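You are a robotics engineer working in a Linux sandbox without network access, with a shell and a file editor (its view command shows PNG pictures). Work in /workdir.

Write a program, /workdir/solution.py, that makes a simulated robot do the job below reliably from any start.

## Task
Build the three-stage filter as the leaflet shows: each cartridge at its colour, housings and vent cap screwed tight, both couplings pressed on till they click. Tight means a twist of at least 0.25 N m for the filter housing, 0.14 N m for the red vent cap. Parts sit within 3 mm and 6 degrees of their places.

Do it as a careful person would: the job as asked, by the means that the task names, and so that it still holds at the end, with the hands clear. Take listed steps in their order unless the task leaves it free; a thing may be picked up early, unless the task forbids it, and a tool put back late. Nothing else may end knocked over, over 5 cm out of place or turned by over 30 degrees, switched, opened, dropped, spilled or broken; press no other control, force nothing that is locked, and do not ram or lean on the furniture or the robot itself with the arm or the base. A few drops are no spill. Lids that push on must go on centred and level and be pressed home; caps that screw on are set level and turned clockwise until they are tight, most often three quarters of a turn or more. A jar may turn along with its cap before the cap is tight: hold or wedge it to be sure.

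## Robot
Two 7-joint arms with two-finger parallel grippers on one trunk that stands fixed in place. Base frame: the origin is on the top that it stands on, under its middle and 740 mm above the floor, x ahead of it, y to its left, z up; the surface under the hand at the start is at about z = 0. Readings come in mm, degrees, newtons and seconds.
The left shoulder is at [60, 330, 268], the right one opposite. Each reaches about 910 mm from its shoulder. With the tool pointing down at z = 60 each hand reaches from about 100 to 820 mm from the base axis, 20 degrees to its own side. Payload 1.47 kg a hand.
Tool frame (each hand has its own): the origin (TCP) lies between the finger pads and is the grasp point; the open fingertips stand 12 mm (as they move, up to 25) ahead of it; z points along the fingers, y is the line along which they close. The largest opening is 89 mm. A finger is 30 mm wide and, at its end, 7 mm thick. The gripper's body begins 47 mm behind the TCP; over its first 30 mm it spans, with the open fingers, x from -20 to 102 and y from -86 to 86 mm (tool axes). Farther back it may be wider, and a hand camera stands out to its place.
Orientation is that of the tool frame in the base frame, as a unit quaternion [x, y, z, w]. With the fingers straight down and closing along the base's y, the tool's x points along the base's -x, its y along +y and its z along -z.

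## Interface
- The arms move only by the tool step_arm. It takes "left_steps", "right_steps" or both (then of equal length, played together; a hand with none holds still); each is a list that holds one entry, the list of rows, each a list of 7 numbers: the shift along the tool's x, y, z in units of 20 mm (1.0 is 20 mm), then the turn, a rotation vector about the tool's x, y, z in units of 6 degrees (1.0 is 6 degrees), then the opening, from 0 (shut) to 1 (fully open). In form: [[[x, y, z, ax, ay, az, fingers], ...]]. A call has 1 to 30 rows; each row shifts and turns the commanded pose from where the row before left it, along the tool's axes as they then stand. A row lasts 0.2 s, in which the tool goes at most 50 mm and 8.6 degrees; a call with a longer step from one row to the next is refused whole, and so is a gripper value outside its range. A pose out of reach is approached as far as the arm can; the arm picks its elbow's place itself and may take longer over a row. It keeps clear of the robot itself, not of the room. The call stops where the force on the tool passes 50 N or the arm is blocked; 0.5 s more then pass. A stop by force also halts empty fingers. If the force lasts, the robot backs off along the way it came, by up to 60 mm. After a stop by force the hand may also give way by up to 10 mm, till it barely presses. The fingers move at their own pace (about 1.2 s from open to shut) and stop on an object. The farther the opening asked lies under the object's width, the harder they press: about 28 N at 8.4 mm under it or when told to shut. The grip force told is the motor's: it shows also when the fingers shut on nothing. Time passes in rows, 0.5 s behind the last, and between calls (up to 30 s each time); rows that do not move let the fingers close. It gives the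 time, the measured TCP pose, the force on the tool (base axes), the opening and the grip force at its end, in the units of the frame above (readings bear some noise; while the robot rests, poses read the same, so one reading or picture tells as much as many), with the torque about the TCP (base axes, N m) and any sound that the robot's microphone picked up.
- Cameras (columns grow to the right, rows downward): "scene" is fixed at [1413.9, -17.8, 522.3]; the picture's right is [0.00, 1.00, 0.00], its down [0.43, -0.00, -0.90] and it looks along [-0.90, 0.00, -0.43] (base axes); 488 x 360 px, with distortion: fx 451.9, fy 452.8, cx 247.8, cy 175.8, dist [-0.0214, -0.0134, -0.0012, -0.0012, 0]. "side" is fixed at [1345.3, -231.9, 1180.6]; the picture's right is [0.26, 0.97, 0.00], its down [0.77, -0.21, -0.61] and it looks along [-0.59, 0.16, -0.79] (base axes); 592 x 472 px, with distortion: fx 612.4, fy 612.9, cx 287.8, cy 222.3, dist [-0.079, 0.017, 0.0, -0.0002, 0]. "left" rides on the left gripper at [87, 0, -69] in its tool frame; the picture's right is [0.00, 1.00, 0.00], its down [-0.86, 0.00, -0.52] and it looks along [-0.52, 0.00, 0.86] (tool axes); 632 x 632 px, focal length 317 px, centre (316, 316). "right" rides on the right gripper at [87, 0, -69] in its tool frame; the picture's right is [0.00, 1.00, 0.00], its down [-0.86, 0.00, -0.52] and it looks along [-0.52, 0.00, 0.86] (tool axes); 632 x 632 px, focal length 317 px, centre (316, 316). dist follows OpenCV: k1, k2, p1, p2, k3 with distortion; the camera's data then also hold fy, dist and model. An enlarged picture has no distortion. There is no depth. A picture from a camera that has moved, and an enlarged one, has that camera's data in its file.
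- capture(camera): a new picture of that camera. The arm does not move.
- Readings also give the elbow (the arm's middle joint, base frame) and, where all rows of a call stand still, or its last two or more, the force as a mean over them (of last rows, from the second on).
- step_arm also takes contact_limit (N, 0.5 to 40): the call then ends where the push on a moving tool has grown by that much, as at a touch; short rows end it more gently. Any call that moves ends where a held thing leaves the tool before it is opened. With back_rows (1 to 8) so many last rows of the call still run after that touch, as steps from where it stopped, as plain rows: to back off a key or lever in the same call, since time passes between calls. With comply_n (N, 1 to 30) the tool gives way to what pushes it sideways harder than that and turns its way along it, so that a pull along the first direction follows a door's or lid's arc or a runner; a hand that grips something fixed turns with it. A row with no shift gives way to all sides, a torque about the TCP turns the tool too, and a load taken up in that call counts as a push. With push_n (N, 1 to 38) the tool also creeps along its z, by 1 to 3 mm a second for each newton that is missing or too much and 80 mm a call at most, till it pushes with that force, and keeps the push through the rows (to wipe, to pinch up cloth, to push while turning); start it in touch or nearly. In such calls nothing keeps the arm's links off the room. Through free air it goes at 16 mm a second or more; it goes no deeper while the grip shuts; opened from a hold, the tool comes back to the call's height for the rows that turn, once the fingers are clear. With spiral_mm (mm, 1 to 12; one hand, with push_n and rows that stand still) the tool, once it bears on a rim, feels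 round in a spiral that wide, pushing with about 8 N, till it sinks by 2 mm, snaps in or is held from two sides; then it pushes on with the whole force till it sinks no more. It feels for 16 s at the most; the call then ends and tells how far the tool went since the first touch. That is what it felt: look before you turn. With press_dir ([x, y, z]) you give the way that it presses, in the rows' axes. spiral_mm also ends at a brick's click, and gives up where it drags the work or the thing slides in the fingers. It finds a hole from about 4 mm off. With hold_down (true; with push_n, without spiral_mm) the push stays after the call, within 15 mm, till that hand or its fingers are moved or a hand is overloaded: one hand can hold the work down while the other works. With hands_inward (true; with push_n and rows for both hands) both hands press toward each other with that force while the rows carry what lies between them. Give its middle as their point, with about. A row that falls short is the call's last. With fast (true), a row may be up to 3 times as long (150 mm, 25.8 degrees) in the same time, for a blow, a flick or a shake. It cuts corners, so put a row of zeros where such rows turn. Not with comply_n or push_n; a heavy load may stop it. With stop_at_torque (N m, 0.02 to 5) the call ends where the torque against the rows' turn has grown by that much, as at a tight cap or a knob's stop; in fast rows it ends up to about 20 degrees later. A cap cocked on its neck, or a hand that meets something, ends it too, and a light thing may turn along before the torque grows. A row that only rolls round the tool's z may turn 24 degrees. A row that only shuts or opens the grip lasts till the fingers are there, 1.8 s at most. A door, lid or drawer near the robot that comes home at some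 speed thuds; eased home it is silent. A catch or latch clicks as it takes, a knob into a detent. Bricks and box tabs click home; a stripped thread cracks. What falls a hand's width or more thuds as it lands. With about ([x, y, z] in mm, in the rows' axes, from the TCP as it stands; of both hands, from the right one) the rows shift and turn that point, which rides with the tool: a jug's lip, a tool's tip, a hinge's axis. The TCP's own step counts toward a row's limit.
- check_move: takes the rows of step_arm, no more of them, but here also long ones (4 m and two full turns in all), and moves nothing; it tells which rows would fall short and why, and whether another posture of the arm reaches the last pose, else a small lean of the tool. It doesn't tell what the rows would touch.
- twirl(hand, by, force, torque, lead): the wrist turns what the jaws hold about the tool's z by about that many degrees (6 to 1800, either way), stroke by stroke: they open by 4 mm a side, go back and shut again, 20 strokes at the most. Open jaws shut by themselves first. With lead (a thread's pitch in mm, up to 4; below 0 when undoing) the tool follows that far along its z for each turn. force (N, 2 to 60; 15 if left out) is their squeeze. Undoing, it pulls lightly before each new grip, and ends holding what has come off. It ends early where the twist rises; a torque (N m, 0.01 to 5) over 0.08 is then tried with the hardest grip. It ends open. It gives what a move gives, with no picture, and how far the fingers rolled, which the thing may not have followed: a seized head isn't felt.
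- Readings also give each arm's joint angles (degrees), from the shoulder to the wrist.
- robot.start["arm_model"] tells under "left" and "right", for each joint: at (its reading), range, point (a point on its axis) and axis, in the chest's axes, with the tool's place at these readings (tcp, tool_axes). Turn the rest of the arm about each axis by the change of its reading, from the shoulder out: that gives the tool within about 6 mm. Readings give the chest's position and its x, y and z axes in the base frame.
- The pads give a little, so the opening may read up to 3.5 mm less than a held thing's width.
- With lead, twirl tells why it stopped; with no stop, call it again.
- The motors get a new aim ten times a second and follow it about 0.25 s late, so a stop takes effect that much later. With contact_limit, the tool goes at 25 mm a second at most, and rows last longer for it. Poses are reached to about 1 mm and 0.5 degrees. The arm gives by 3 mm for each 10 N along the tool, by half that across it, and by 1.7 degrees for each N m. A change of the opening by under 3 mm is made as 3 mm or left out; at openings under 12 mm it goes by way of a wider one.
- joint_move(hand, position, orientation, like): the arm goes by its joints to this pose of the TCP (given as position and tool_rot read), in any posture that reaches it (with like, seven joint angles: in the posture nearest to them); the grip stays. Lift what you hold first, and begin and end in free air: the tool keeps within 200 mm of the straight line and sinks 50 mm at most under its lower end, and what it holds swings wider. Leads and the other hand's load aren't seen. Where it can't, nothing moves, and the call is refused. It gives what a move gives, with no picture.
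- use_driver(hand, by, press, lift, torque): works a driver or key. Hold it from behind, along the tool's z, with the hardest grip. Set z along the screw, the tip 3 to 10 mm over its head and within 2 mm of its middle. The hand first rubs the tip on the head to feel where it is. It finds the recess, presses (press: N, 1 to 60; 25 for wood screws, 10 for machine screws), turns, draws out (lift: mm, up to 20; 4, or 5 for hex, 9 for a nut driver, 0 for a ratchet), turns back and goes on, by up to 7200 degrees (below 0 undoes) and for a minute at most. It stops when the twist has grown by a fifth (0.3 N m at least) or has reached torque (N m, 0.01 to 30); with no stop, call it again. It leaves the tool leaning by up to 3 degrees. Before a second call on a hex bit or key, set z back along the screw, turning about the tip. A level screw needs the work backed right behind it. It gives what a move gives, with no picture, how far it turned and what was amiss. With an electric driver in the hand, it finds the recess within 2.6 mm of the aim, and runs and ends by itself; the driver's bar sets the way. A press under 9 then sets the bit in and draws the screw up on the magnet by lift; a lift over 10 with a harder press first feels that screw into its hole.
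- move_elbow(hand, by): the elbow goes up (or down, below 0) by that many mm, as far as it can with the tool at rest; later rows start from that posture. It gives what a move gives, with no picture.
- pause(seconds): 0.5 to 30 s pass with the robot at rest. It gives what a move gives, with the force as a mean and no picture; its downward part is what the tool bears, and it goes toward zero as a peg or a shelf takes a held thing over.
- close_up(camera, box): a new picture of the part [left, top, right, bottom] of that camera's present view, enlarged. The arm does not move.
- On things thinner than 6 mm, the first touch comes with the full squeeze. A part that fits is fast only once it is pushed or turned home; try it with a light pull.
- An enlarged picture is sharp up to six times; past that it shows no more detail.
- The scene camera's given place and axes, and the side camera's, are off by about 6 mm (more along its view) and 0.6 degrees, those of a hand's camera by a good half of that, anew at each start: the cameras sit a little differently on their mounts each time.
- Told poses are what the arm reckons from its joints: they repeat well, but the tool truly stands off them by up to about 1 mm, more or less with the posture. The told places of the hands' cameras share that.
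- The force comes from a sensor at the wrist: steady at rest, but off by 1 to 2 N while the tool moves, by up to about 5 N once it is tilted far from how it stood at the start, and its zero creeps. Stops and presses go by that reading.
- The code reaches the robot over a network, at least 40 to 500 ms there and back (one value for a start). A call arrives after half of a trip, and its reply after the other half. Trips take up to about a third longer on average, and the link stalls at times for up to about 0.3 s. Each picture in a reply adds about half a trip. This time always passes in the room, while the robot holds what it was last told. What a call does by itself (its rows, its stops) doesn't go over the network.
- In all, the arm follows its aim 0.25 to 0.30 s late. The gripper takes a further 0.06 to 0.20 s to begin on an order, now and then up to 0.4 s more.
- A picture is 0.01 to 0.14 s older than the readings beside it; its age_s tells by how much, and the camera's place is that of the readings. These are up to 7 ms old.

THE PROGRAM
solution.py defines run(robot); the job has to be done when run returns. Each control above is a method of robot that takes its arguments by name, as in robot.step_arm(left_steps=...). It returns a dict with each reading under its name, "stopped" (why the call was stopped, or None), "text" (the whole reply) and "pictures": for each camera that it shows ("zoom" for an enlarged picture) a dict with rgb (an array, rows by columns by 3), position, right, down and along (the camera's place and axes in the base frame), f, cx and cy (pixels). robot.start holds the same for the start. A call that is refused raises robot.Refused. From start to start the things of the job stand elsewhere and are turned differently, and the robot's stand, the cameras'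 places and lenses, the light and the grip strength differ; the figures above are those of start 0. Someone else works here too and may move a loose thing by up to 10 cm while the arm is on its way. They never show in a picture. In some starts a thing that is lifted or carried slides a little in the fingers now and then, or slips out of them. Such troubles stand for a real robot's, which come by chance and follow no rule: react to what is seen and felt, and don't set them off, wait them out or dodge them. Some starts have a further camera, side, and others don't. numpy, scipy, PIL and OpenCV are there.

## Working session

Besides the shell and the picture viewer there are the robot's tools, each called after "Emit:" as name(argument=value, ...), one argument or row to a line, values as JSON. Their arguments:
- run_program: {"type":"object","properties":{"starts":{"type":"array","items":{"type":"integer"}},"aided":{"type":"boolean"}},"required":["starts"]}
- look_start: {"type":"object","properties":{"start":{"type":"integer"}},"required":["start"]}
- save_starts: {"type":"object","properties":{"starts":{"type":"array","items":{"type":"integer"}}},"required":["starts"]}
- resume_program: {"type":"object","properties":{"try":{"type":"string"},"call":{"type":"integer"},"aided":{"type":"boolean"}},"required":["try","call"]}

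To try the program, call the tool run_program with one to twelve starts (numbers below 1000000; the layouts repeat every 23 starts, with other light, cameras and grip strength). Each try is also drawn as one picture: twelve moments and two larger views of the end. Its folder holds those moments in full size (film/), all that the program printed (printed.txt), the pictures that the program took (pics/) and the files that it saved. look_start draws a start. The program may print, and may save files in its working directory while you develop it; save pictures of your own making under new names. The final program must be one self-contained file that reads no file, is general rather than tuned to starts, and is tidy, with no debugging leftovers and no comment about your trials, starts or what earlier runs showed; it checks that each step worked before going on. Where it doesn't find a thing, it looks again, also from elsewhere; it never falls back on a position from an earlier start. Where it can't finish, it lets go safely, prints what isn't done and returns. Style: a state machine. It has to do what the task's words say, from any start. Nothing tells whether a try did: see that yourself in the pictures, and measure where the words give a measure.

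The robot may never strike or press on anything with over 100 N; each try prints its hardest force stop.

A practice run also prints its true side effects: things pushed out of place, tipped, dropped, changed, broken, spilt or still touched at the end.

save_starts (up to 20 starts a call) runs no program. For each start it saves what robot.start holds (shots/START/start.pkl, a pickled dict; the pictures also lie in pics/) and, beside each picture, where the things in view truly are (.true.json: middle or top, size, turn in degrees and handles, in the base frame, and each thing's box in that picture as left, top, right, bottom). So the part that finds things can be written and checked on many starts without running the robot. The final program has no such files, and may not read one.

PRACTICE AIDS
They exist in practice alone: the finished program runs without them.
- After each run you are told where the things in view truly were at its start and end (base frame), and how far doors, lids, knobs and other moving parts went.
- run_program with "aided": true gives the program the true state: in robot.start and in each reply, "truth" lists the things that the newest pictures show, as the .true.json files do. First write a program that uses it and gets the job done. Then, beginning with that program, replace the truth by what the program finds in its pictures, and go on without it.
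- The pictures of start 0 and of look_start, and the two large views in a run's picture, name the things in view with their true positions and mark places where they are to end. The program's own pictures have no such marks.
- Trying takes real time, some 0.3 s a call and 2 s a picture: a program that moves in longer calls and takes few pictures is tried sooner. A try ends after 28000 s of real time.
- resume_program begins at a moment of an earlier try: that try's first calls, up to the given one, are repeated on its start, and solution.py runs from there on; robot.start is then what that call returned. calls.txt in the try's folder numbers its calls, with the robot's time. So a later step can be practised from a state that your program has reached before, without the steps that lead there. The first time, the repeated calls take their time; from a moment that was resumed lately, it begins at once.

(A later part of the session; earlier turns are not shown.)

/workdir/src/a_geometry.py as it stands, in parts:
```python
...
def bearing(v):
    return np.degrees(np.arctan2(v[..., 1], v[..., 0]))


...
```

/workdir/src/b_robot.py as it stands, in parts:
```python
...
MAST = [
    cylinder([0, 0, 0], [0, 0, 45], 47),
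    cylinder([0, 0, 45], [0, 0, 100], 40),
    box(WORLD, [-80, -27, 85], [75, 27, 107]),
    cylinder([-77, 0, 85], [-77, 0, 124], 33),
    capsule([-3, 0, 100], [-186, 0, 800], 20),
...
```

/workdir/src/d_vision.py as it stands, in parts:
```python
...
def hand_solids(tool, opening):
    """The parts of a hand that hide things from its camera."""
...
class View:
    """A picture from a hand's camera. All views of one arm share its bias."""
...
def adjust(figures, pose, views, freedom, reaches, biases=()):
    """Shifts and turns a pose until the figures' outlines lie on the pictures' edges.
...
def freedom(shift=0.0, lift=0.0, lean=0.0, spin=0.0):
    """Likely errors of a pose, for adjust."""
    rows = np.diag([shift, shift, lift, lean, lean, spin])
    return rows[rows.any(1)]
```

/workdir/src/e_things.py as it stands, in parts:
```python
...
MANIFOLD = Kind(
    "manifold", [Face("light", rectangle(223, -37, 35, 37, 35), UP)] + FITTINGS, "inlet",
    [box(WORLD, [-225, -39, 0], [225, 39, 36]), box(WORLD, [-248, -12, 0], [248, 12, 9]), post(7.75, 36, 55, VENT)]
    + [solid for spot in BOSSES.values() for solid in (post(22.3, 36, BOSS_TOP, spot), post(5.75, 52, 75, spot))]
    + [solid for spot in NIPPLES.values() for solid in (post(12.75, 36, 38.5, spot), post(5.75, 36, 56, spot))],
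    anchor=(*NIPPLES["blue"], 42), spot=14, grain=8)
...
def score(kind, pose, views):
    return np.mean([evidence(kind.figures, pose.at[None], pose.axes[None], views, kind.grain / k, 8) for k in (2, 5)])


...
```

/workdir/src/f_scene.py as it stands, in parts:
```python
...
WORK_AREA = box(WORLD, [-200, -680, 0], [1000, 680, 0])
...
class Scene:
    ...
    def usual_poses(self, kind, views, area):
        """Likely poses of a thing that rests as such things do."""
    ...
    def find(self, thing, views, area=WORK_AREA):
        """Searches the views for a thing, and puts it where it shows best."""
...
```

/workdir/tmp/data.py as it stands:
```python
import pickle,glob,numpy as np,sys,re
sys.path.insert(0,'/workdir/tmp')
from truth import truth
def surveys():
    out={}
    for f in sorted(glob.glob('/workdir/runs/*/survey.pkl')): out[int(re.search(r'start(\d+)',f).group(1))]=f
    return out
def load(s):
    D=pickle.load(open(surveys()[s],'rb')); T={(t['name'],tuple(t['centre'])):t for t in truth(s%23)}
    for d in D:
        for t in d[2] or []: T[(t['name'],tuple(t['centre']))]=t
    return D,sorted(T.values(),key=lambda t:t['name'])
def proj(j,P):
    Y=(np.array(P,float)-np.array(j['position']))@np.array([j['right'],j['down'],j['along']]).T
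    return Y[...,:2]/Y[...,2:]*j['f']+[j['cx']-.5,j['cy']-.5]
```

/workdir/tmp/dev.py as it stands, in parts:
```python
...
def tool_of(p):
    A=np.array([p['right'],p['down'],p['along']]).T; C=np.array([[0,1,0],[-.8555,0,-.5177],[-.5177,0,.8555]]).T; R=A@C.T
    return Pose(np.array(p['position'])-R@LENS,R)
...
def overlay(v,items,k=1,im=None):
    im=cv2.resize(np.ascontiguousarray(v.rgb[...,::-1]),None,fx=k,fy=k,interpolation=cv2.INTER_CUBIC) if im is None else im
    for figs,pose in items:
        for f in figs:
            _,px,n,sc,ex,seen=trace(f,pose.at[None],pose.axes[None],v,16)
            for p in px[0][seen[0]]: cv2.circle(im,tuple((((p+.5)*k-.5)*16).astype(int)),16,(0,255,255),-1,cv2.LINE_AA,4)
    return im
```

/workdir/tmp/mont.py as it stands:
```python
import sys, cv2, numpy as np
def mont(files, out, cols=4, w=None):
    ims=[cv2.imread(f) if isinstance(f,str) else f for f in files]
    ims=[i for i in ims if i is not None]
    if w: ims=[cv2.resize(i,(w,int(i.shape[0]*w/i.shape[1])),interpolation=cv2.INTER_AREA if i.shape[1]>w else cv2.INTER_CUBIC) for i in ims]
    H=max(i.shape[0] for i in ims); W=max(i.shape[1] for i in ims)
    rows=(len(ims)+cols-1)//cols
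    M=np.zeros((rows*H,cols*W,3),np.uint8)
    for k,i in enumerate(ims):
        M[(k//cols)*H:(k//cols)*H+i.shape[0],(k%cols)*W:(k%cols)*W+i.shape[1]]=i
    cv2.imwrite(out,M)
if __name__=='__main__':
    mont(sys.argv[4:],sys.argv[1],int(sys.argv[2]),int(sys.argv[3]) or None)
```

```bash
cd /workdir && cat src/e_things.py; cat tmp/dev.py | head -80; cat tmp/z_debug.py; ls runs | tail -20
```

```text
# ---------------------------------------------------------------- the things of the job

Hold = namedtuple("Hold", "tool width spare")
Hold.__doc__ = """A way to hold a round part: the tool's pose in the part's frame, coming from its
x side; the width between the fingers; and how much less deep they may reach."""


def across(radius, grips):
    """Holds across a round part. A grip gives the fingers' angle to its axis (0 is from the upper
    end), where along the axis they cross it, and how far their tips reach past that point."""
    holds = []
    for slant, along, depth in grips:
        z = -turn([0, 1, 0], slant)[:, 2]
        at = along * UP + (depth - fingertip(2 * radius)) * z
        spare = max(depth - 2, 0) * (1 + 0.8 * abs(z[2])) if slant else 0
        holds += [Hold(Pose(at, frame(z, [0, side, 0])), 2 * radius, spare) for side in ((1, -1) if slant else (1,))]
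    return holds


def end_to_end(height):
    at = np.array([fingertip(height) - 8, 0, 0])
    return [Hold(Pose(at, frame([-1, 0, 0], side * UP)), height, 3) for side in (1, -1)]


class Kind:
    """A sort of thing. Its figures are what shows in pictures; the key is a colour that marks a
    spot round the anchor. A round part's z runs from its middle to the end that is mounted on top."""

    def __init__(self, name, figures, key, solids=(), anchor=(0, 0, 0), spot=20.0, grain=6.0,
                 radius=0.0, height=0.0, holds=()):
        self.name, self.figures, self.key, self.anchor = name, figures, key, np.array(anchor, float)
        self.spot, self.grain, self.radius, self.height = spot, grain, radius, height
        self.solids = solids or [post(radius, -height / 2, height / 2)]
        self.holds = holds

    def balls(self):
        """A round part as balls in its own frame."""
        rim = self.radius * heading(np.arange(0, 360, 30))
        levels = np.linspace(-self.height / 2, self.height / 2, int(self.height / 20) + 2)
        return np.array([[x, y, z, 0] for x, y, _ in rim for z in levels])


def post(radius, low, high, spot=(0, 0)):
    return cylinder([*spot, low], [*spot, high], radius)


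def rectangle(x, y_low, z_low, y_high, z_high):
    return [[-x, y_low, z_low], [x, y_low, z_low], [x, y_high, z_high], [-x, y_high, z_high]]


OPEN = (False, False)
VENT = (157.0, 20.0)
NIPPLES = {"blue": (-200.0, -12.0), "green": (200.0, -12.0)}
BOSSES = {"white": (-90.0, 0.0), "black": (0.0, 0.0), "orange": (90.0, 0.0)}
BOSS_TOP = 52.0
PEGS = [(-85.0, 0.0), (0.0, 0.0), (85.0, 0.0)]
PEG_TOP = 22.0

FITTINGS = [Band("red", 36, 46, 7.75, offset=VENT), Band("brass", 46, 55, 2.75, offset=VENT)] + [
    band for colour, spot in NIPPLES.items()
    for band in (Band(colour, 36, 38.5, 12.75, offset=spot), Band("brass", 38.5, 55, 5.75, offset=spot))]
MANIFOLD = Kind(
    "manifold", [Face("light", rectangle(223, -37, 35, 37, 35), UP)] + FITTINGS, "inlet",
    [box(WORLD, [-225, -39, 0], [225, 39, 36]), box(WORLD, [-248, -12, 0], [248, 12, 9]), post(7.75, 36, 55, VENT)]
    + [solid for spot in BOSSES.values() for solid in (post(22.3, 36, BOSS_TOP, spot), post(5.75, 52, 75, spot))]
    + [solid for spot in NIPPLES.values() for solid in (post(12.75, 36, 38.5, spot), post(5.75, 36, 56, spot))],
    anchor=(*NIPPLES["blue"], 42), spot=14, grain=8)
LEAFLET = Kind(
    "leaflet", [Face("paper", rectangle(210, -97, 3, 52, 261), [0, -0.87, 0.5]),
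                Face("paper", rectangle(210, -97, 2, 96, 2), [0, 0.87, -0.1])], "paper",
    [box(Pose(np.array([0, -97.0, 0]), turn([-1, 0, 0], 29.7)), [-211, -2, 0], [211, 4, 303]),
     box(WORLD, [-211, -97, 0], [211, 97, 3]), box(WORLD, [-127, 20, 0], [127, 84, 200])], spot=40, grain=12)
BOARD = Kind(
    "seal board", [Face("wood", rectangle(125, -35, 8, 35, 8), UP)], "wood",
    [box(WORLD, [-125, -35, 0], [125, 35, 8])]
    + [solid for spot in PEGS for solid in (post(25, 8, 19, spot), post(18.5, 19, PEG_TOP, spot))],
    anchor=(0, 0, 10), spot=50, grain=8)
RING = Kind("seal ring", [Band("red", -2, 2, 29.1)], "red", spot=55, grain=5, radius=29, height=5)
CAP = Kind(
    "vent cap", [Band("red", -1.1, 9, 12.6)], "red", grain=5, radius=12.5, height=20,
    holds=across(12.5, [(0, 10, 12), (15, 4, 5), (30, 1, 0), (50, -3, 0), (90, 3, 8), (130, 6, 0)]))
HOUSING = Kind(
    "housing", [Band("blue", -57, -43.2, 28.5, (True, False)), Band("blue", 45.5, 56, 28.7, (False, True))], "blue",
    spot=60, grain=8, radius=28.5, height=114,
    holds=across(28.5, [(0, 57, 21), (45, 20, 14), (30, 32, 14), (60, 12, 14), (75, 5, 14), (90, 0, 14),
                        (105, -6, 14), (120, -12, 14), (135, -20, 14), (150, -32, 14)]))
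END_FACES = [Band("light", 41, 42, 17.5, slants=(0, 90)), Band("light", -42, -41, 17.5, slants=(90, 180))]
END_CAPS = [Band("cool", 39, 42, 17.5, slants=(0, 90)), Band("cool", -42, -39, 17.5, slants=(90, 180))]
CARTRIDGES = {
    name: Kind(f"{name} cartridge", [Band(colour, -34, 37, 17, OPEN)] + ends, colour,
               spot=30, radius=17.5, height=84,
               holds=across(17.5, [(0, 42, 28), (15, 25, 12), (30, 18, 10), (45, 10, 10), (60, 8, 10),
                                   (90, 0, 12), (125, -8, 10)]))
    for name, colour, ends in (("orange", "orange", END_FACES), ("black", "dark", END_FACES),
                               ("white", "cream", END_FACES + END_CAPS))
}
COUPLINGS = {
    name: Kind(f"{name} coupling", [Band(name, -23.5, 0, 12.5, slants=(0, 15)),
                                    Band(name, -23.5, 3, 12.5, (True, False), slants=(15, 45)),
                                    Band(name, -23.5, 0, 12.5, (True, False), slants=(45, 180)),
                                    Band("dark", 6.5, 23.3, 5.4, (False, True), slants=(25, 150))], name,
               [post(12.5, -23.5, 0), post(10.5, 0, 7), post(6, 7, 23.5)],
               anchor=(0, 0, -12), grain=5, radius=12.5, height=47,
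               holds=across(12.5, [(0, -1, 15.5), (20, -10, 4), (50, -17, 0), (35, -11, 0), (50, -8, 0),
                                   (70, -12, 4), (90, -12, 8), (110, -12, 4), (130, -7, 0)])
               + end_to_end(47) + across(5.5, [(0, 23.5, 14), (35, 14, 2), (50, 15, 3)]))
    for name in NIPPLES
}

Seat = namedtuple("Seat", "kind spot meets rests ends")
Seat.__doc__ = """A part's place on the manifold, with the heights of the part's middle
where it first meets its seat, where it rests on it, and where it is home."""

ASSEMBLY = [
    [Seat(CAP, VENT, 65, 59, 56)],
    [Seat(RING, spot, 78, 43, 37.2) for spot in BOSSES.values()],
    [Seat(CARTRIDGES[name], spot, 117, 93, 93) for name, spot in BOSSES.items()],
    [Seat(HOUSING, spot, 192, 105, 96) for spot in BOSSES.values()],
    [Seat(COUPLINGS[name], spot, 79, 74, 62.5) for name, spot in NIPPLES.items()],
]


def search(kind, stances, views, area, tries=9000, lift=0.0, lean=0.0):
    """Likely poses of a thing within a box on the table. A stance is a height with axes,
    which may be off by about the lift and the lean."""
    found, most = [], 4
    xs, ys = (np.arange(-half, half, kind.grain) for half in area.half[:2])
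    cells = level(area.pose.place(grid(xs, ys, [0.0])))
    for height, group in itertools.groupby(stances, lambda stance: stance[0]):
        axes = np.array([stance[1] for stance in group])
        anchors = axes @ kind.anchor
        total, seen = 0.0, 0.3
        for view in views:
            pixels, depth = view.project(cells + UP * (height + anchors[0, 2]))
            shown = view.sees(pixels, depth)
            total, seen = total + view.read(view.map(kind.key), pixels) * shown, seen + shown
        plan = (total / seen).reshape(len(xs), len(ys))
        blob = kind.spot / kind.grain / 3
        peaks = cv2.GaussianBlur(plan, (0, 0), blob) - cv2.GaussianBlur(plan, (0, 0), 3 * blob)
        spots = cells[np.argsort(-peaks.ravel())[:min(1500, tries // len(axes))]]
        at = (spots[:, None] - level(anchors) + UP * height).reshape(-1, 3)
        all_axes = np.tile(axes, (len(spots), 1, 1))
        scores = evidence(kind.figures, at, all_axes, views, 0.8 * kind.grain, 3)
        for _ in range(most):
            best = scores.argmax()
            found.append((scores[best], Pose(at[best], all_axes[best])))
            alike = np.abs(all_axes - all_axes[best]).max((1, 2)) < 0.7
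            scores[alike & (length(at - at[best]) < kind.spot)] = -1
    found.sort(key=lambda entry: -entry[0])
    reaches = kind.grain * np.array([2, 1.2, 0.7, 0.4])
    errors = freedom(reaches[0], lift, lean, spin=15)
    return [adjust(kind.figures, pose, views, errors, reaches) for _, pose in found[:2 * most]]


def score(kind, pose, views):
    return np.mean([evidence(kind.figures, pose.at[None], pose.axes[None], views, kind.grain / k, 8) for k in (2, 5)])


def turned_stances(yaws):
    return [(0.0, turn(UP, yaw)) for yaw in yaws]


def resting_stances(kind):
    """The ways in which a round part can rest on the table."""
    lying = [(kind.radius, frame(heading(yaw))) for yaw in range(0, 360, 20)]
    return [(kind.height / 2, np.eye(3))] + lying


def odd_stances(kind):
    """The ways in which a round part can come to rest after a fall, also on and against other things."""
    def leaning(slopes, step):
        return [turn(heading(yaw), slope) for slope in slopes for yaw in range(0, 360, step)]

    if kind is RING:
        return [(height, axes) for height in (2.5, 12, 22, 32, 42, 54) for axes in [np.eye(3)] + leaning([22], 45)]
    standing = [(floor + kind.height / 2, axes) for floor in (0, 10, 36) for axes in (np.eye(3), turn([180, 0, 0]))]
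    return standing + [(floor + kind.radius, axes) for floor in (1, 12, 24, 36) for axes in leaning([65, 90, 115], 30)]


import sys,glob; sys.path.insert(0,'/workdir/tmp')
import numpy as np,time
np.set_printoptions(precision=1,suppress=True,linewidth=170)
exec(compile(''.join(open(f).read() for f in sorted(glob.glob('/workdir/src/*.py'))),'SRC','exec'))
import data
from mont import mont
def tool_of(p):
    A=np.array([p['right'],p['down'],p['along']]).T; C=np.array([[0,1,0],[-.8555,0,-.5177],[-.5177,0,.8555]]).T; R=A@C.T
    return Pose(np.array(p['position'])-R@LENS,R)
def views_of(D):
    M={'left':np.zeros(9),'right':np.zeros(9)}; V=[]
    for d in D:
        v=View(d[1],M[d[0]],hand_solids(tool_of(d[1]),89)+MAST); v.rgb=d[1]['rgb']; V.append(v)
    return V,M
def overlay(v,items,k=1,im=None):
    im=cv2.resize(np.ascontiguousarray(v.rgb[...,::-1]),None,fx=k,fy=k,interpolation=cv2.INTER_CUBIC) if im is None else im
    for figs,pose in items:
        for f in figs:
            _,px,n,sc,ex,seen=trace(f,pose.at[None],pose.axes[None],v,16)
            for p in px[0][seen[0]]: cv2.circle(im,tuple((((p+.5)*k-.5)*16).astype(int)),16,(0,255,255),-1,cv2.LINE_AA,4)
    return im

# ======== debug
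import time,pickle,re
np.set_printoptions(precision=1,suppress=True,linewidth=200)
T0=time.time()
LOG=open('log.txt','w'); DBG={'truth':None,'n':0,'calls':0,'job':None}
def log(*a): print(*a,file=LOG,flush=True)
class Spy:
    def __init__(s,r):
        s.r=r; s.start=dict(r.start); s.Refused=r.Refused
        if RESUME:
            P={c:r.capture(camera=c)['pictures'][c] for c in('left','right')}; s.start['pictures']=P; DBG['calls']=2+RESUME_CALL
    def __getattr__(s,n):
        def f(**k):
            try: r=getattr(s.r,n)(**k)
            except s.Refused as e:
                R=DBG['job'].arms[0].readings; log('  REFUSED',n,k.get('hand'),np.array(k.get('like',[])),np.array(k.get('position',[])),'L',R['left_joint angles'],'R',R['right_joint angles'],e); raise
            DBG['calls']+=1
            if n=='joint_move':
                d=np.array(r[k['hand']+'_joint angles'])-k['like']; log(f"    #{DBG['calls']} joint_move {k['hand']}",np.array(k['like']).round(),np.array(k['position']).round(),*(['OFF',d] if np.abs(d).max()>4 else []))
            if r.get('truth'): DBG['truth']=r['truth']
            h=k.get('hand') or ('left' if 'left_steps' in k else 'right' if 'right_steps' in k else None)
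            if n in('step_arm','twirl') or r['stopped']:
                heard=re.findall(r'heard[^\n]*',r['text'])
                log(f"    #{DBG['calls']} {n} {h}",np.array(r[h+'_position']),'F',np.array(r[h+'_contact_force']),'o',r[h+'_opening'],r['stopped'] or '',*heard,*( [re.findall(r'(?:fingers rolled|strokes)[^\n]*',r['text']),'j7',r[h+'_joint angles'][6]] if n=='twirl' else []),'OUT' if 'out of reach' in r['text'] else '')
            return r
        return f
_view=View.__init__
def _init(s,p,m,sc):
    _view(s,p,m,sc); s.rgb=p['rgb']; s.picture=p; s.truth=DBG['truth']
View.__init__=_init
def true_of(t,pose):
    T=[x for x in DBG['truth'] or [] if all(w in x['name'] for w in t.kind.name.split())]
    if not T: return ''
    x=min(T,key=lambda x:length(pose.at-x['centre'])); return f"err {pose.at-x['centre']} ttilt {x['tilt']}"
def draw(v,figs,pose,name):
    im=np.ascontiguousarray(v.rgb[...,::-1])
    for f in figs:
        _,px,n,sc,ex,seen=trace(f,pose.at[None],pose.axes[None],v,16)
        for p in px[0][seen[0]]: cv2.circle(im,tuple((p*16).astype(int)),20,(0,255,255),-1,cv2.LINE_AA,4)
    cv2.putText(im,name,(5,20),0,.6,(0,255,255),2); cv2.imwrite(f'd_{name}.jpg',im)
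_measure=Scene.measure
def _m(s,t,views,errors,*a):
    p0=t.pose; ok=_measure(s,t,views,errors,*a); p=t.pose
    if len(views)<3:
        DBG['n']+=1; name=f"{DBG['n']:03d}_{DBG['state']}"
        log(f"  {name} {t.kind.name} ok={ok} sc={score(t.kind,p,views):.2f} at {p.at} tilt {angle(p.axes[:,2],UP):.1f} moved {p.at-p0.at} {angle(p.axes[:,2],p0.axes[:,2]):.1f}",true_of(t,p))
        draw(views[-1],t.kind.figures,p,name)
        if DBG['truth']: pickle.dump((t.kind.name,tuple(p0),tuple(p),[(v.picture,v.bias.copy(),v.depths,v.truth) for v in views],errors),open(f'm_{name}.pkl','wb'))
    return ok
Scene.measure=_m
_slide=Scene.measure_slide
def _s(s,t,view,slides):
    p0=t.pose; _slide(s,t,view,slides); p=t.pose; views=[view]
    DBG['n']+=1; name=f"{DBG['n']:03d}_{DBG['state']}"
    log(f"  {name} {t.kind.name} sc={score(t.kind,p0,views):.2f}>{score(t.kind,p,views):.2f} at {p.at} tilt {angle(p.axes[:,2],UP):.1f} moved {p.at-p0.at} {angle(p.axes[:,2],p0.axes[:,2]):.1f}",true_of(t,p))
    draw(view,t.kind.figures,p,name)
    if DBG['truth']: pickle.dump((t.kind.name,tuple(p0),tuple(p),[(v.picture,v.bias.copy(),v.depths,v.truth) for v in views],slides),open(f'm_{name}.pkl','wb'))
Scene.measure_slide=_s
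_unev=unevenness
def unevenness(view,face,radius):
    u=_unev(view,face,radius); a=angle(view.camera().at-face.at,face.axes[:,2]); log(f'  uneven {u:.3f} at {min(a,180-a):.0f} deg'); return u
def _wrap(n):
    f=getattr(Job,n)
    def g(s):
        DBG['state']=n; t0=time.process_time()
        log(f"{n} call {DBG['calls']} t={s.arms[0].readings['t']:.0f} cpu={t0:.0f} wall={time.time()-T0:.0f}",s.part.kind.name if s.part and n!='choose' else '')
        if n=='choose':
            pickle.dump(dict(things=[(tuple(t.pose) if t.pose else None,[x for st in ASSEMBLY for x in st].index(t.seat) if t.seat else None,t.is_home,t.is_inspected) for t in s.scene.things],mounts=[a.bias for a in s.arms]),open(f"state_{DBG['calls']}.pkl",'wb'))
        try: r=f(s)
        except Setback as e: log('SETBACK',e); raise
        if n in('calibrate','survey'):
            log('  manifold',s.scene.manifold.pose.at,round(bearing(s.scene.manifold.pose.axes[:,0]),2),[np.round(a.bias,2).tolist() for a in s.arms],'missing',[t.kind.name for t in s.scene.missing()])
            if n=='calibrate': log('  ',[(t.kind.name[:5],true_of(t,t.pose)[4:-8]) for t in s.scene.things[1:] if t.pose])
            if n=='calibrate': pickle.dump([(v.picture,[a.bias is v.bias for a in s.arms].index(True),v.depths) for v in s.views],open('calib.pkl','wb'))
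        if n=='choose' and r==s.fetch: log('  plan',s.part.kind.name,s.transfer.pick.arm.side,'slant',round(angle(s.transfer.hold.tool.axes[:,2],-UP)),'stop',s.transfer.stop and s.transfer.stop.at,f'{time.process_time()-t0:.0f}s')
        return r
    g.__name__=n; setattr(Job,n,g)
for n in 'raise_arms survey calibrate look_further inspect choose fetch set_aside set_on_seat tip_ring fetch_ring set_ring press_ring screw_tight press_coupling check recover finish roll_closer pull_board put_back let_down withdraw'.split(): _wrap(n)
def run(robot):
    j=Job(Spy(robot)); DBG['job']=j
    if RESUME:
        S=pickle.loads(bytes.fromhex(RESUME)); seats=[x for st in ASSEMBLY for x in st]
        for t,(p,k,h,i) in zip(j.scene.things,S['things']): t.put(p and Pose(*p)); t.seat=None if k is None else seats[k]; t.is_home=h; t.is_inspected=i
        for a,m in zip(j.arms,S['mounts']): a.bias[:len(m)]=m; a.asked=a.opening
        j.is_calibrated=True; j.raise_arms=j.choose; j.arm=j.arms[0]
    j.run(); log('END',DBG['calls'])
RESUME=None; RESUME_CALL=0
061_start72
062_start72
063_start72
064_start72
065_start72
066_start100
066_start103
066_start107
066_start108
066_start95
066_start96
067_start108
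068_start108
069_start108
070_start109
070_start111
070_start117
070_start118
070_start130
070_start141
```

```bash
cd /workdir && grep -v "joint_move\|step_arm" runs/070_start141/log.txt | head -20; cat > tmp/c1.py <<'EOF'
from dev import *
import pickle,os
def load(run):
    C=pickle.load(open(f'/workdir/runs/{run}/calib.pkl','rb'))
    B=[np.zeros(9),np.zeros(9)]; V=[]
    for p,k,depths in C:
        v=View(p,B[k],hand_solids(tool_of(p),89)+MAST); v.rgb=p['rgb']; v.k=k; v.d0=depths; V.append(v)
    return V,B
if __name__=='__main__':
    V,B=load(sys.argv[1])
    sc=Scene(); S=V[:8] if len(V)==16 else V[:-8]
    print(len(V))
    poses=sc.usual_poses(MANIFOLD,S,WORK_AREA)
    for p in poses: print(p.at,round(bearing(p.axes[:,0]),1),round(score(MANIFOLD,p,S),3))
    sc.find(sc.manifold,S)
    p=sc.manifold.pose
    p1=adjust(MANIFOLD.figures,p,S,freedom(shift=10,spin=2),[10,6,4],B)
    print(p1.at,bearing(p1.axes[:,0]),B)
    ims=[overlay(v,[(MANIFOLD.figures,p1)]) for v in V]
    for i,im in enumerate(ims): cv2.imwrite(f'o_{i:02d}.png',im)
    mont('o.png',4,480,[f'o_{i:02d}.png' for i in range(len(ims))]) if 0 else None
EOF
cd tmp && python3 c1.py 070_start141 && python3 mont.py o.png 4 480 o_0[0-7].png; ls ../runs/*/calib.pkl | wc -l
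```

```text
raise_arms call 0 t=0 cpu=0 wall=0 
survey call 4 t=4 cpu=0 wall=2 
  manifold [504.6 -23.9   0. ] 0.06 [[-2.63, -0.66, -0.0, 0.39, 0.24, -0.15, 0.11, 0.33, -0.35], [2.3, 1.39, -1.67, -0.39, 0.41, 0.13, -0.06, -0.27, -0.64]] missing ['vent cap', 'blue coupling']
calibrate call 30 t=36 cpu=27 wall=83 
  manifold [502.5 -15.3   0. ] -0.06 [[-0.31, -5.46, -4.15, 0.03, -0.38, -0.16, -0.67, 3.2, -0.2], [-2.85, 1.34, -1.87, -0.66, 0.21, -0.05, 0.68, -3.23, -0.76]] missing []
   [('leafl', '[   4.6   13.8 -133. ]'), ('seal ', '[  2.   -6.8 -11. ]'), ('seal ', '[ 2.3 -5.6  0.3]'), ('seal ', '[ 2.7 -6.3  0.3]'), ('seal ', '[ 2.1 -6.1  0.3]'), ('housi', '[ 2.9 -4.8 -0.5] '), ('housi', '[ 3.7 -4.5 -0.5] '), ('housi', '[ 5.8 13.4 -0.5] '), ('orang', '[ 2.3 -5.9  0. ]'), ('black', '[ 2.1 -5.6  0. ]'), ('white', '[ 1.9 -5.2  0. ]'), ('vent ', '[ 2.9 -4.   0. ]'), ('blue ', '[ 2.2 -5.  -0.5] '), ('green', '[ 6.4 16.  -0.5] ')]
look_further call 69 t=124 cpu=42 wall=150 
choose call 69 t=124 cpu=42 wall=150 
inspect call 69 t=124 cpu=42 wall=150 vent cap
  001_inspect vent cap ok=True sc=0.45 at [ 708.2 -211.1   10. ] tilt 0.0 moved [-0.  0.  0.] 0.0 err [8.2 2.9 0. ] ttilt 0
choose call 79 t=152 cpu=43 wall=166 
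  plan vent cap right slant 15 stop None 2s
fetch call 79 t=152 cpu=45 wall=168 vent cap
  002_fetch vent cap ok=False sc=0.07 at [ 708.2 -211.1   10. ] tilt 0.0 moved [0. 0. 0.] 0.0 err [8.2 2.9 0. ] ttilt 0
SETBACK the vent cap isn't where it was
recover call 88 t=169 cpu=45 wall=176 vent cap
choose call 90 t=175 cpu=45 wall=179 
inspect call 90 t=175 cpu=45 wall=179 vent cap
  003_inspect vent cap ok=True sc=0.68 at [ 702.5 -218.8   10. ] tilt 0.0 moved [-0.1 -0.1  0. ] 0.0 err [ 2.5 -4.8  0. ] ttilt 0
choose call 99 t=189 cpu=46 wall=189 
16
[498.1  -0.6   0. ] 0.1 0.249
[510.2 -17.7   0. ] 0.1 0.249
[510.5 -14.5   0. ] 0.8 0.26
[498.   -0.6   0. ] 0.1 0.245
[505.8 -11.1   0. ] -0.08011410398239482 [array([ 5.8, -3.1,  0.2,  0.3,  0.3, -0.1,  0.2, -0.6, -0.5]), array([-5.4, -0.3,  0.2, -0.5,  0.1,  0.2, -0.1,  0.6, -0.9])]
60
```

View /workdir/tmp/o.png

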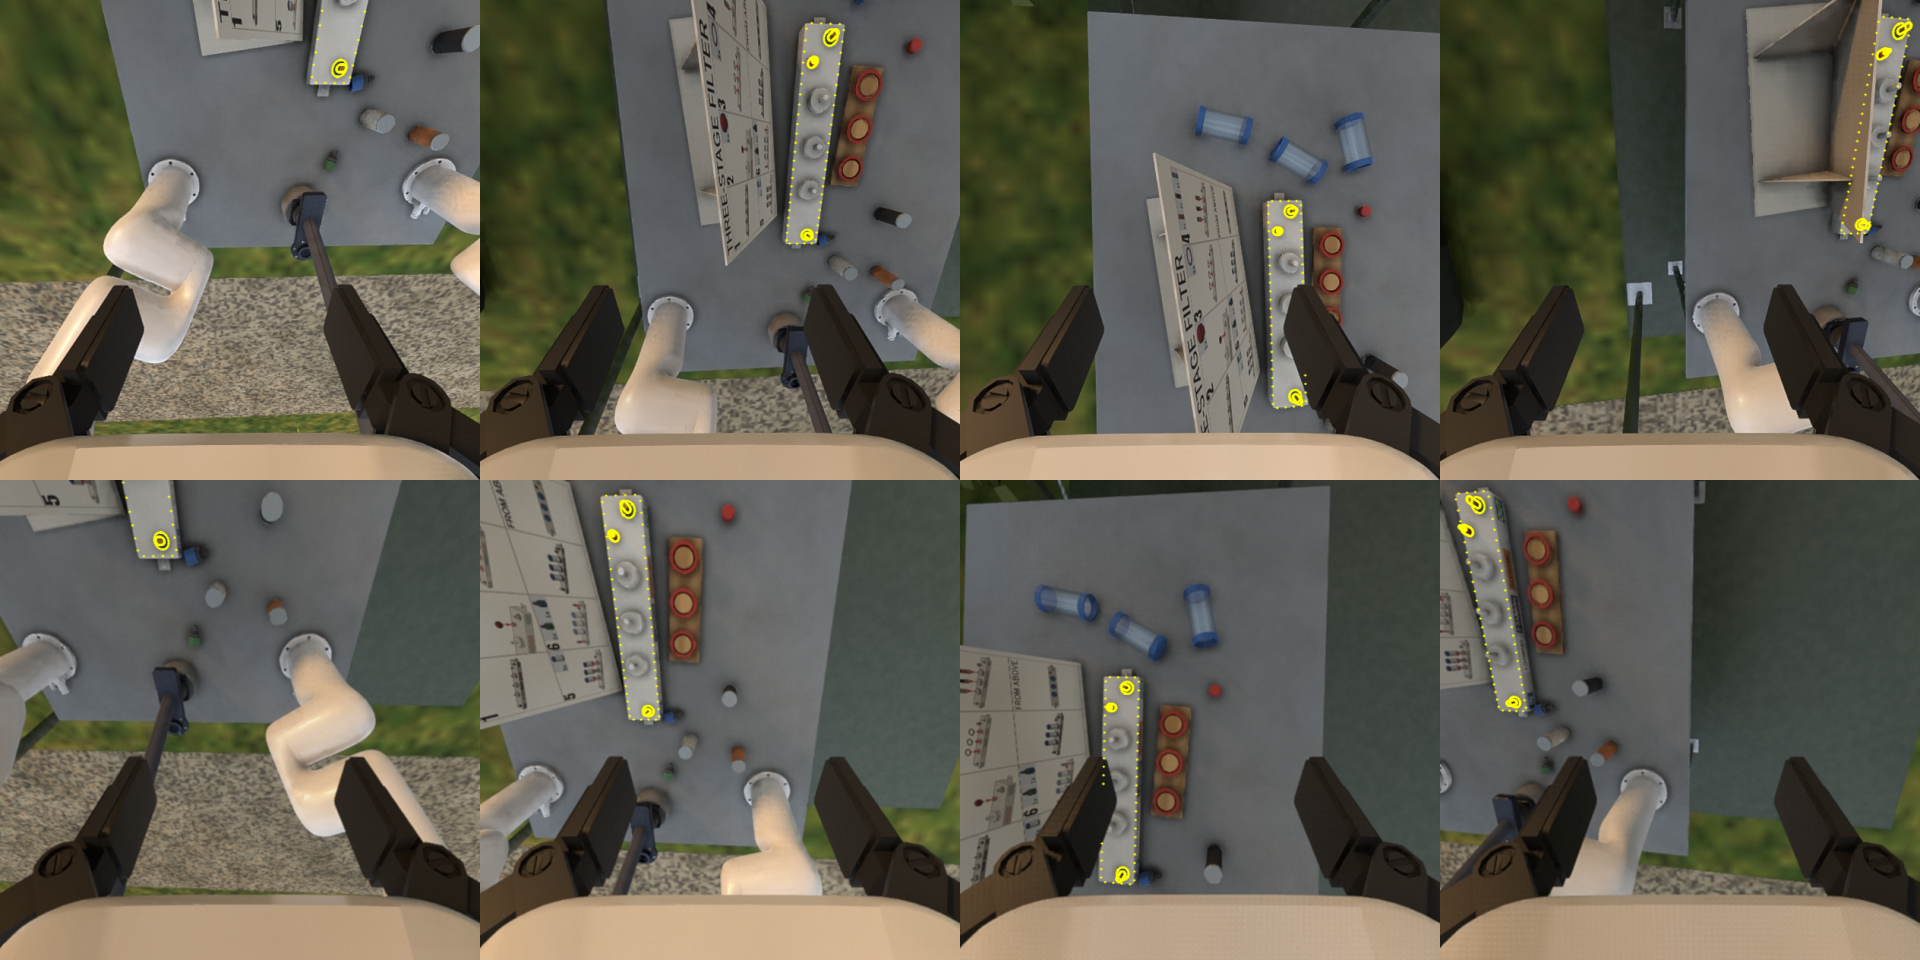

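```bash
cd /workdir && ls runs/070_start141 | grep -v "^d_\|^m_\|^state" ; cd tmp && python3 mont.py o.png 4 480 o_0[89].png o_1[0-5].png; for f in ../runs/*/calib.pkl; do d=$(dirname $f); echo $(basename $d) $(grep "  manifold" $d/log.txt | sed -n 2p | cut -c1-170); done | tail -45
```

```text
calib.pkl
calls.txt
film
film.png
log.txt
pics
printed.txt
solution.py
044_start34 manifold [449.9 40.3 0. ] 0.02 [[-0.67, -0.88, 0.96, -0.2, -0.29, 0.23, -1.22, -1.11, -0.36], [-1.86, -0.97, -4.56, -0.16, 0.05, 0.01, 1.22, 1.11, -0.11]] missing []
044_start37 manifold [ 346.6 -148.6 0. ] -45.0 [[0.71, -1.09, -0.38, 0.4, 0.17, 0.11, 0.64, 0.35, 0.66], [1.97, 1.08, 1.5, -0.04, 0.22, 0.24, -0.64, -0.35, -0.17]] missing []
044_start38 manifold [276.1 148.3 0. ] -134.92 [[1.39, -0.64, 1.42, 0.31, 0.12, 0.31, 0.54, -0.36, 0.86], [3.29, 1.66, 2.06, 0.01, -0.07, -0.59, -0.54, 0.36, 0.27]] missing ['gre
044_start42 manifold [ 346.6 -147.7 0. ] -44.86 [[1.73, -2.67, 2.23, 0.03, -0.24, -0.02, -1.01, 0.91, 0.45], [0.47, 1.98, -6.4, 0.52, 0.04, -0.36, 1.02, -0.91, 0.04]] missing []
051_start31 manifold [ 311.1 -183.6 0. ] -44.95 [[-1.38, 1.68, 1.34, 0.19, 0.27, -0.24, -0.27, 0.45, 0.22], [-1.84, -0.34, -6.34, 0.18, 0.24, -0.07, 0.27, -0.46, -0.94]] missing
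051_start34 manifold [449.9 40.3 0. ] -0.02 [[-1.11, -0.67, 1.45, -0.14, -0.17, 0.3, -1.01, -1.09, -0.41], [-1.79, -0.76, -4.95, -0.14, 0.04, 0.03, 1.01, 1.09, -0.49]] missing [
051_start37 manifold [ 346.6 -148.6 0. ] -44.98 [[0.74, -1.2, -0.65, 0.33, 0.2, 0.08, 0.77, 0.26, 0.2], [2.05, 1.1, 1.56, -0.02, 0.18, 0.18, -0.77, -0.26, -0.22]] missing []
051_start38 manifold [276. 148.1 0. ] -134.96 [[1.61, -1.0, 1.43, 0.26, 0.09, 0.26, 0.61, -0.42, 0.91], [3.15, 1.67, 1.41, -0.03, -0.02, -0.54, -0.61, 0.42, -0.3]] missing []
051_start42 manifold [ 346.6 -147.6 0. ] -44.88 [[2.01, -3.16, 2.45, -0.08, -0.28, -0.05, -1.01, 0.93, 0.48], [0.51, 1.85, -6.63, 0.51, 0.02, -0.32, 1.01, -0.93, -0.14]] missing
056_start55 manifold [450.4 40.1 0. ] -0.01 [[-4.38, -0.68, -3.13, -0.11, -0.3, -0.14, -0.11, 0.59, 0.14], [-2.13, -1.02, 3.72, -0.06, -0.13, 0.42, 0.1, -0.59, 0.12]] missing []
056_start56 manifold [500.9 -10.5 0. ] 0.03 [[-1.68, -1.81, 8.64, -0.25, 0.19, -0.03, -0.05, 1.14, 1.29], [-1.52, 0.4, -3.65, -0.4, -0.39, 0.39, 0.05, -1.13, -0.0]] missing []
056_start58 manifold [449.6 39.3 0. ] -0.03 [[-1.41, 0.11, 0.34, 0.33, 0.22, 0.38, 0.14, -1.24, 0.65], [-0.21, 1.7, -3.59, -0.32, -0.09, 0.2, -0.14, 1.24, 0.83]] missing []
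056_start59 manifold [449.2 39.6 0. ] 0.03 [[2.06, -2.11, 3.17, -0.05, -0.33, 0.38, -0.42, -0.68, -0.23], [3.19, 0.87, -0.32, 0.45, 0.27, -0.14, 0.42, 0.68, -0.22]] missing []
056_start62 manifold [449.8 -9.8 0. ] -0.03 [[1.41, 1.3, 3.8, -0.0, 0.11, 0.14, -0.55, 0.5, 0.58], [-0.45, -2.79, -0.76, 0.46, -0.33, -0.04, 0.55, -0.5, -0.75]] missing []
056_start63 manifold [499.1 10.8 0. ] -179.92 [[0.69, 2.27, -5.75, -0.05, -0.28, 0.04, -0.81, -0.13, -0.64], [1.01, 0.38, 6.06, 0.29, 0.06, 0.27, 0.81, 0.13, 0.43]] missing []
057_start48 manifold [499.8 9.8 0. ] 179.81 [[0.74, 0.63, -0.38, 0.14, -0.22, -0.06, -1.29, 0.05, -0.6], [-0.33, 2.24, 9.56, 0.12, -0.16, -0.06, 1.3, -0.05, -1.78]] missing []
057_start63 manifold [499.2 10.7 0. ] -179.93 [[0.68, 2.06, -5.4, -0.07, -0.27, 0.07, -0.73, -0.09, -0.24], [0.8, 0.6, 5.91, 0.34, 0.13, 0.27, 0.73, 0.09, 0.3]] missing []
057_start64 manifold [449.5 40.4 0. ] -0.0 [[0.87, -0.34, -4.09, 0.04, -0.03, 0.09, -1.15, 0.31, -0.11], [0.44, -2.89, 5.61, -0.07, -0.01, -0.15, 1.15, -0.31, -0.36]] missing []
057_start66 manifold [450. 40.4 0. ] 0.02 [[-3.77, 1.7, 3.08, 0.13, 0.02, -0.02, -0.74, -0.11, -0.09], [2.8, 2.35, -0.01, -0.42, 0.06, 0.03, 0.74, 0.11, 0.19]] missing []
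057_start67 manifold [499.9 -10.6 0. ] -0.05 [[0.23, 4.21, -4.12, 0.12, 0.03, -0.39, 0.93, -0.59, -0.07], [-0.1, 2.36, 6.05, -0.25, -0.16, 0.08, -0.93, 0.59, -0.53]] missing []
057_start68 manifold [500.1 -10.1 0. ] -0.02 [[3.51, 2.05, -1.14, -0.08, -0.29, 0.09, -0.67, 0.6, -0.19], [0.25, 1.23, -1.47, -0.01, -0.19, -0.15, 0.67, -0.6, -0.35]] missing []
058_start70 manifold [450.1 39.6 0. ] 0.03 [[1.22, -2.4, 2.99, -0.28, -0.26, -0.6, 0.2, 0.6, 0.12], [-2.48, -0.66, 4.97, 0.3, 0.53, 0.37, -0.2, -0.6, 0.57]] missing []
058_start71 manifold [500.8 10.2 0. ] -179.98 [[1.71, 0.36, -2.02, -0.01, 0.04, -0.27, 1.03, 0.64, 0.6], [-0.59, -0.36, -0.23, 0.11, 0.12, -0.23, -1.03, -0.64, 0.65]] missing []
058_start73 manifold [499.1 -9.7 0. ] -0.07 [[-1.02, 1.34, 1.21, 0.11, 0.11, 0.21, -0.21, -1.33, 0.39], [-0.08, 1.25, -3.57, -0.12, -0.41, -0.1, 0.21, 1.32, -0.44]] missing []
058_start74 manifold [500.7 -10.2 0. ] -0.03 [[0.96, 0.58, -2.36, 0.3, 0.09, 0.34, 0.5, 0.42, -0.52], [-3.56, 3.51, 1.59, -0.21, -0.13, -0.07, -0.5, -0.42, -0.16]] missing []
058_start75 manifold [500.6 -9.5 0. ] -0.01 [[-0.38, 0.26, -7.84, 0.04, 0.02, 0.01, 0.34, 1.09, 0.39], [-0.15, -1.02, 5.51, -0.17, 0.09, 0.09, -0.34, -1.09, -1.37]] missing []
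058_start86 manifold [499.1 9.4 0. ] -179.94 [[-0.28, 3.14, 0.11, 0.22, -0.19, 0.22, -0.74, -0.25, -0.77], [0.18, 0.83, 7.69, 0.36, -0.06, -0.19, 0.74, 0.25, 0.17]] missing []
059_start72 manifold [499.6 -11.1 0. ] -0.13 [[1.13, -0.24, 2.61, -0.13, -0.14, -0.13, 0.65, -0.2, -0.07], [0.41, 3.06, 0.1, 0.25, 0.38, -0.31, -0.65, 0.2, 0.06]] missing []
059_start77 manifold [ 311. -183.5 0. ] -44.93 [[3.26, 3.12, 1.8, -0.04, -0.09, -0.06, -0.67, -0.66, 0.75], [-2.47, 1.65, 2.81, 0.24, 0.4, 0.35, 0.67, 0.66, -0.4]] missing []
059_start80 manifold [449.4 39.9 0. ] -0.01 [[-2.13, -3.29, -5.54, -0.02, 0.32, -0.0, -0.86, -0.34, -0.22], [0.74, 3.34, 4.55, -0.35, 0.09, -0.11, 0.84, 0.35, 0.96]] missing []
059_start84 manifold [275.1 148.7 0. ] -134.99 [[0.04, 2.09, 7.41, 0.1, -0.02, 0.16, -0.4, -0.52, 0.19], [-0.86, -1.2, 0.91, -0.0, 0.21, -0.2, 0.41, 0.52, -0.35]] missing []
059_start88 manifold [ 346.3 -147.5 0. ] -44.92 [[0.32, 0.56, 6.94, 0.05, -0.31, -0.1, -1.37, 0.51, -0.11], [0.84, 1.14, -5.26, 0.49, -0.03, -0.01, 1.37, -0.51, -0.4]] missing [
059_start94 manifold [499.9 10.5 0. ] 179.99 [[1.65, 0.98, 0.38, -0.05, 0.04, -0.06, -0.91, 0.54, 0.95], [6.9, 0.8, 2.68, 0.35, -0.05, 0.11, 0.91, -0.54, -0.52]] missing []
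066_start100 manifold [ 311. -184.3 0. ] -44.94 [[-3.92, -0.87, -1.61, 0.11, -0.14, -0.05, -0.06, -1.13, -0.61], [-0.53, -2.39, 1.98, 0.69, 0.31, 0.58, 0.06, 1.13, 0.04]] missin
066_start103 manifold [450.4 39.7 0. ] 0.0 [[2.09, 1.01, 1.48, -0.09, -0.64, 0.26, 0.44, 0.49, -0.03], [0.13, 2.85, 5.85, 0.22, 0.26, 0.21, -0.44, -0.49, 0.67]] missing []
066_start107 manifold [276. 147.9 0. ] -135.02 [[0.62, -1.75, 6.75, -0.33, -0.35, -0.06, 1.02, -0.32, -0.11], [-3.57, -0.2, 6.13, 0.06, 0.32, -0.04, -1.02, 0.31, -0.19]] missing
066_start108 manifold [450.4 -9.8 0. ] 0.02 [[1.4, -2.24, -0.08, 0.33, -0.06, 0.05, 0.78, 0.01, -0.08], [0.77, -0.79, 2.04, 0.12, 0.08, -0.18, -0.78, -0.01, -0.15]] missing []
066_start95 manifold [501.1 -9.4 0. ] 0.07 [[5.49, -2.19, -8.27, -0.36, 0.11, 0.12, -0.79, 0.92, -0.79], [1.59, -0.06, 2.77, -0.33, -0.14, -0.0, 0.79, -0.91, -0.52]] missing []
066_start96 manifold [499.6 -9.7 0. ] 0.02 [[1.0, 2.22, 1.51, 0.16, -0.33, 0.09, -0.79, -0.46, 0.42], [-1.22, 1.47, -4.03, -0.01, -0.05, -0.05, 0.79, 0.45, -0.16]] missing []
070_start109 manifold [499.9 9.5 0. ] -179.95 [[-1.15, 2.07, -4.14, -0.05, -0.12, -0.01, -0.1, -1.13, -0.41], [0.4, -1.27, 5.92, 0.12, 0.08, -0.14, 0.1, 1.13, 0.21]] missing []
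070_start111 manifold [ 346.6 -148.2 0. ] -45.04 [[2.81, -1.5, -1.8, -0.08, -0.04, 0.06, -0.51, 0.74, -0.64], [1.15, 1.44, 0.79, -0.01, 0.67, -0.13, 0.51, -0.74, 0.54]] missing [
070_start117 manifold [500.2 10. 0. ] -179.96 [[0.64, 1.26, -2.64, 0.12, 0.12, 0.27, 0.34, -0.81, 0.76], [0.9, -2.12, 0.58, -0.09, -0.1, 0.05, -0.34, 0.81, 0.48]] missing []
070_start118 manifold [499.5 -10.5 0. ] -0.03 [[-3.35, 0.49, -0.35, 0.36, 0.06, 0.29, 1.28, 0.28, 0.58], [-0.93, -1.92, -0.77, -0.12, 0.01, 0.47, -1.28, -0.28, -0.09]] missing []
070_start130 manifold [275.4 148.2 0. ] -135.0 [[-1.53, 0.99, 5.59, 0.28, 0.07, -0.09, 0.2, -1.06, -0.13], [1.72, -1.99, -2.93, 0.14, 0.07, -0.18, -0.2, 1.06, 0.1]] missing []
070_start141 manifold [502.5 -15.3 0. ] -0.06 [[-0.31, -5.46, -4.15, 0.03, -0.38, -0.16, -0.67, 3.2, -0.2], [-2.85, 1.34, -1.87, -0.66, 0.21, -0.05, 0.68, -3.23, -0.76]] missing [
```

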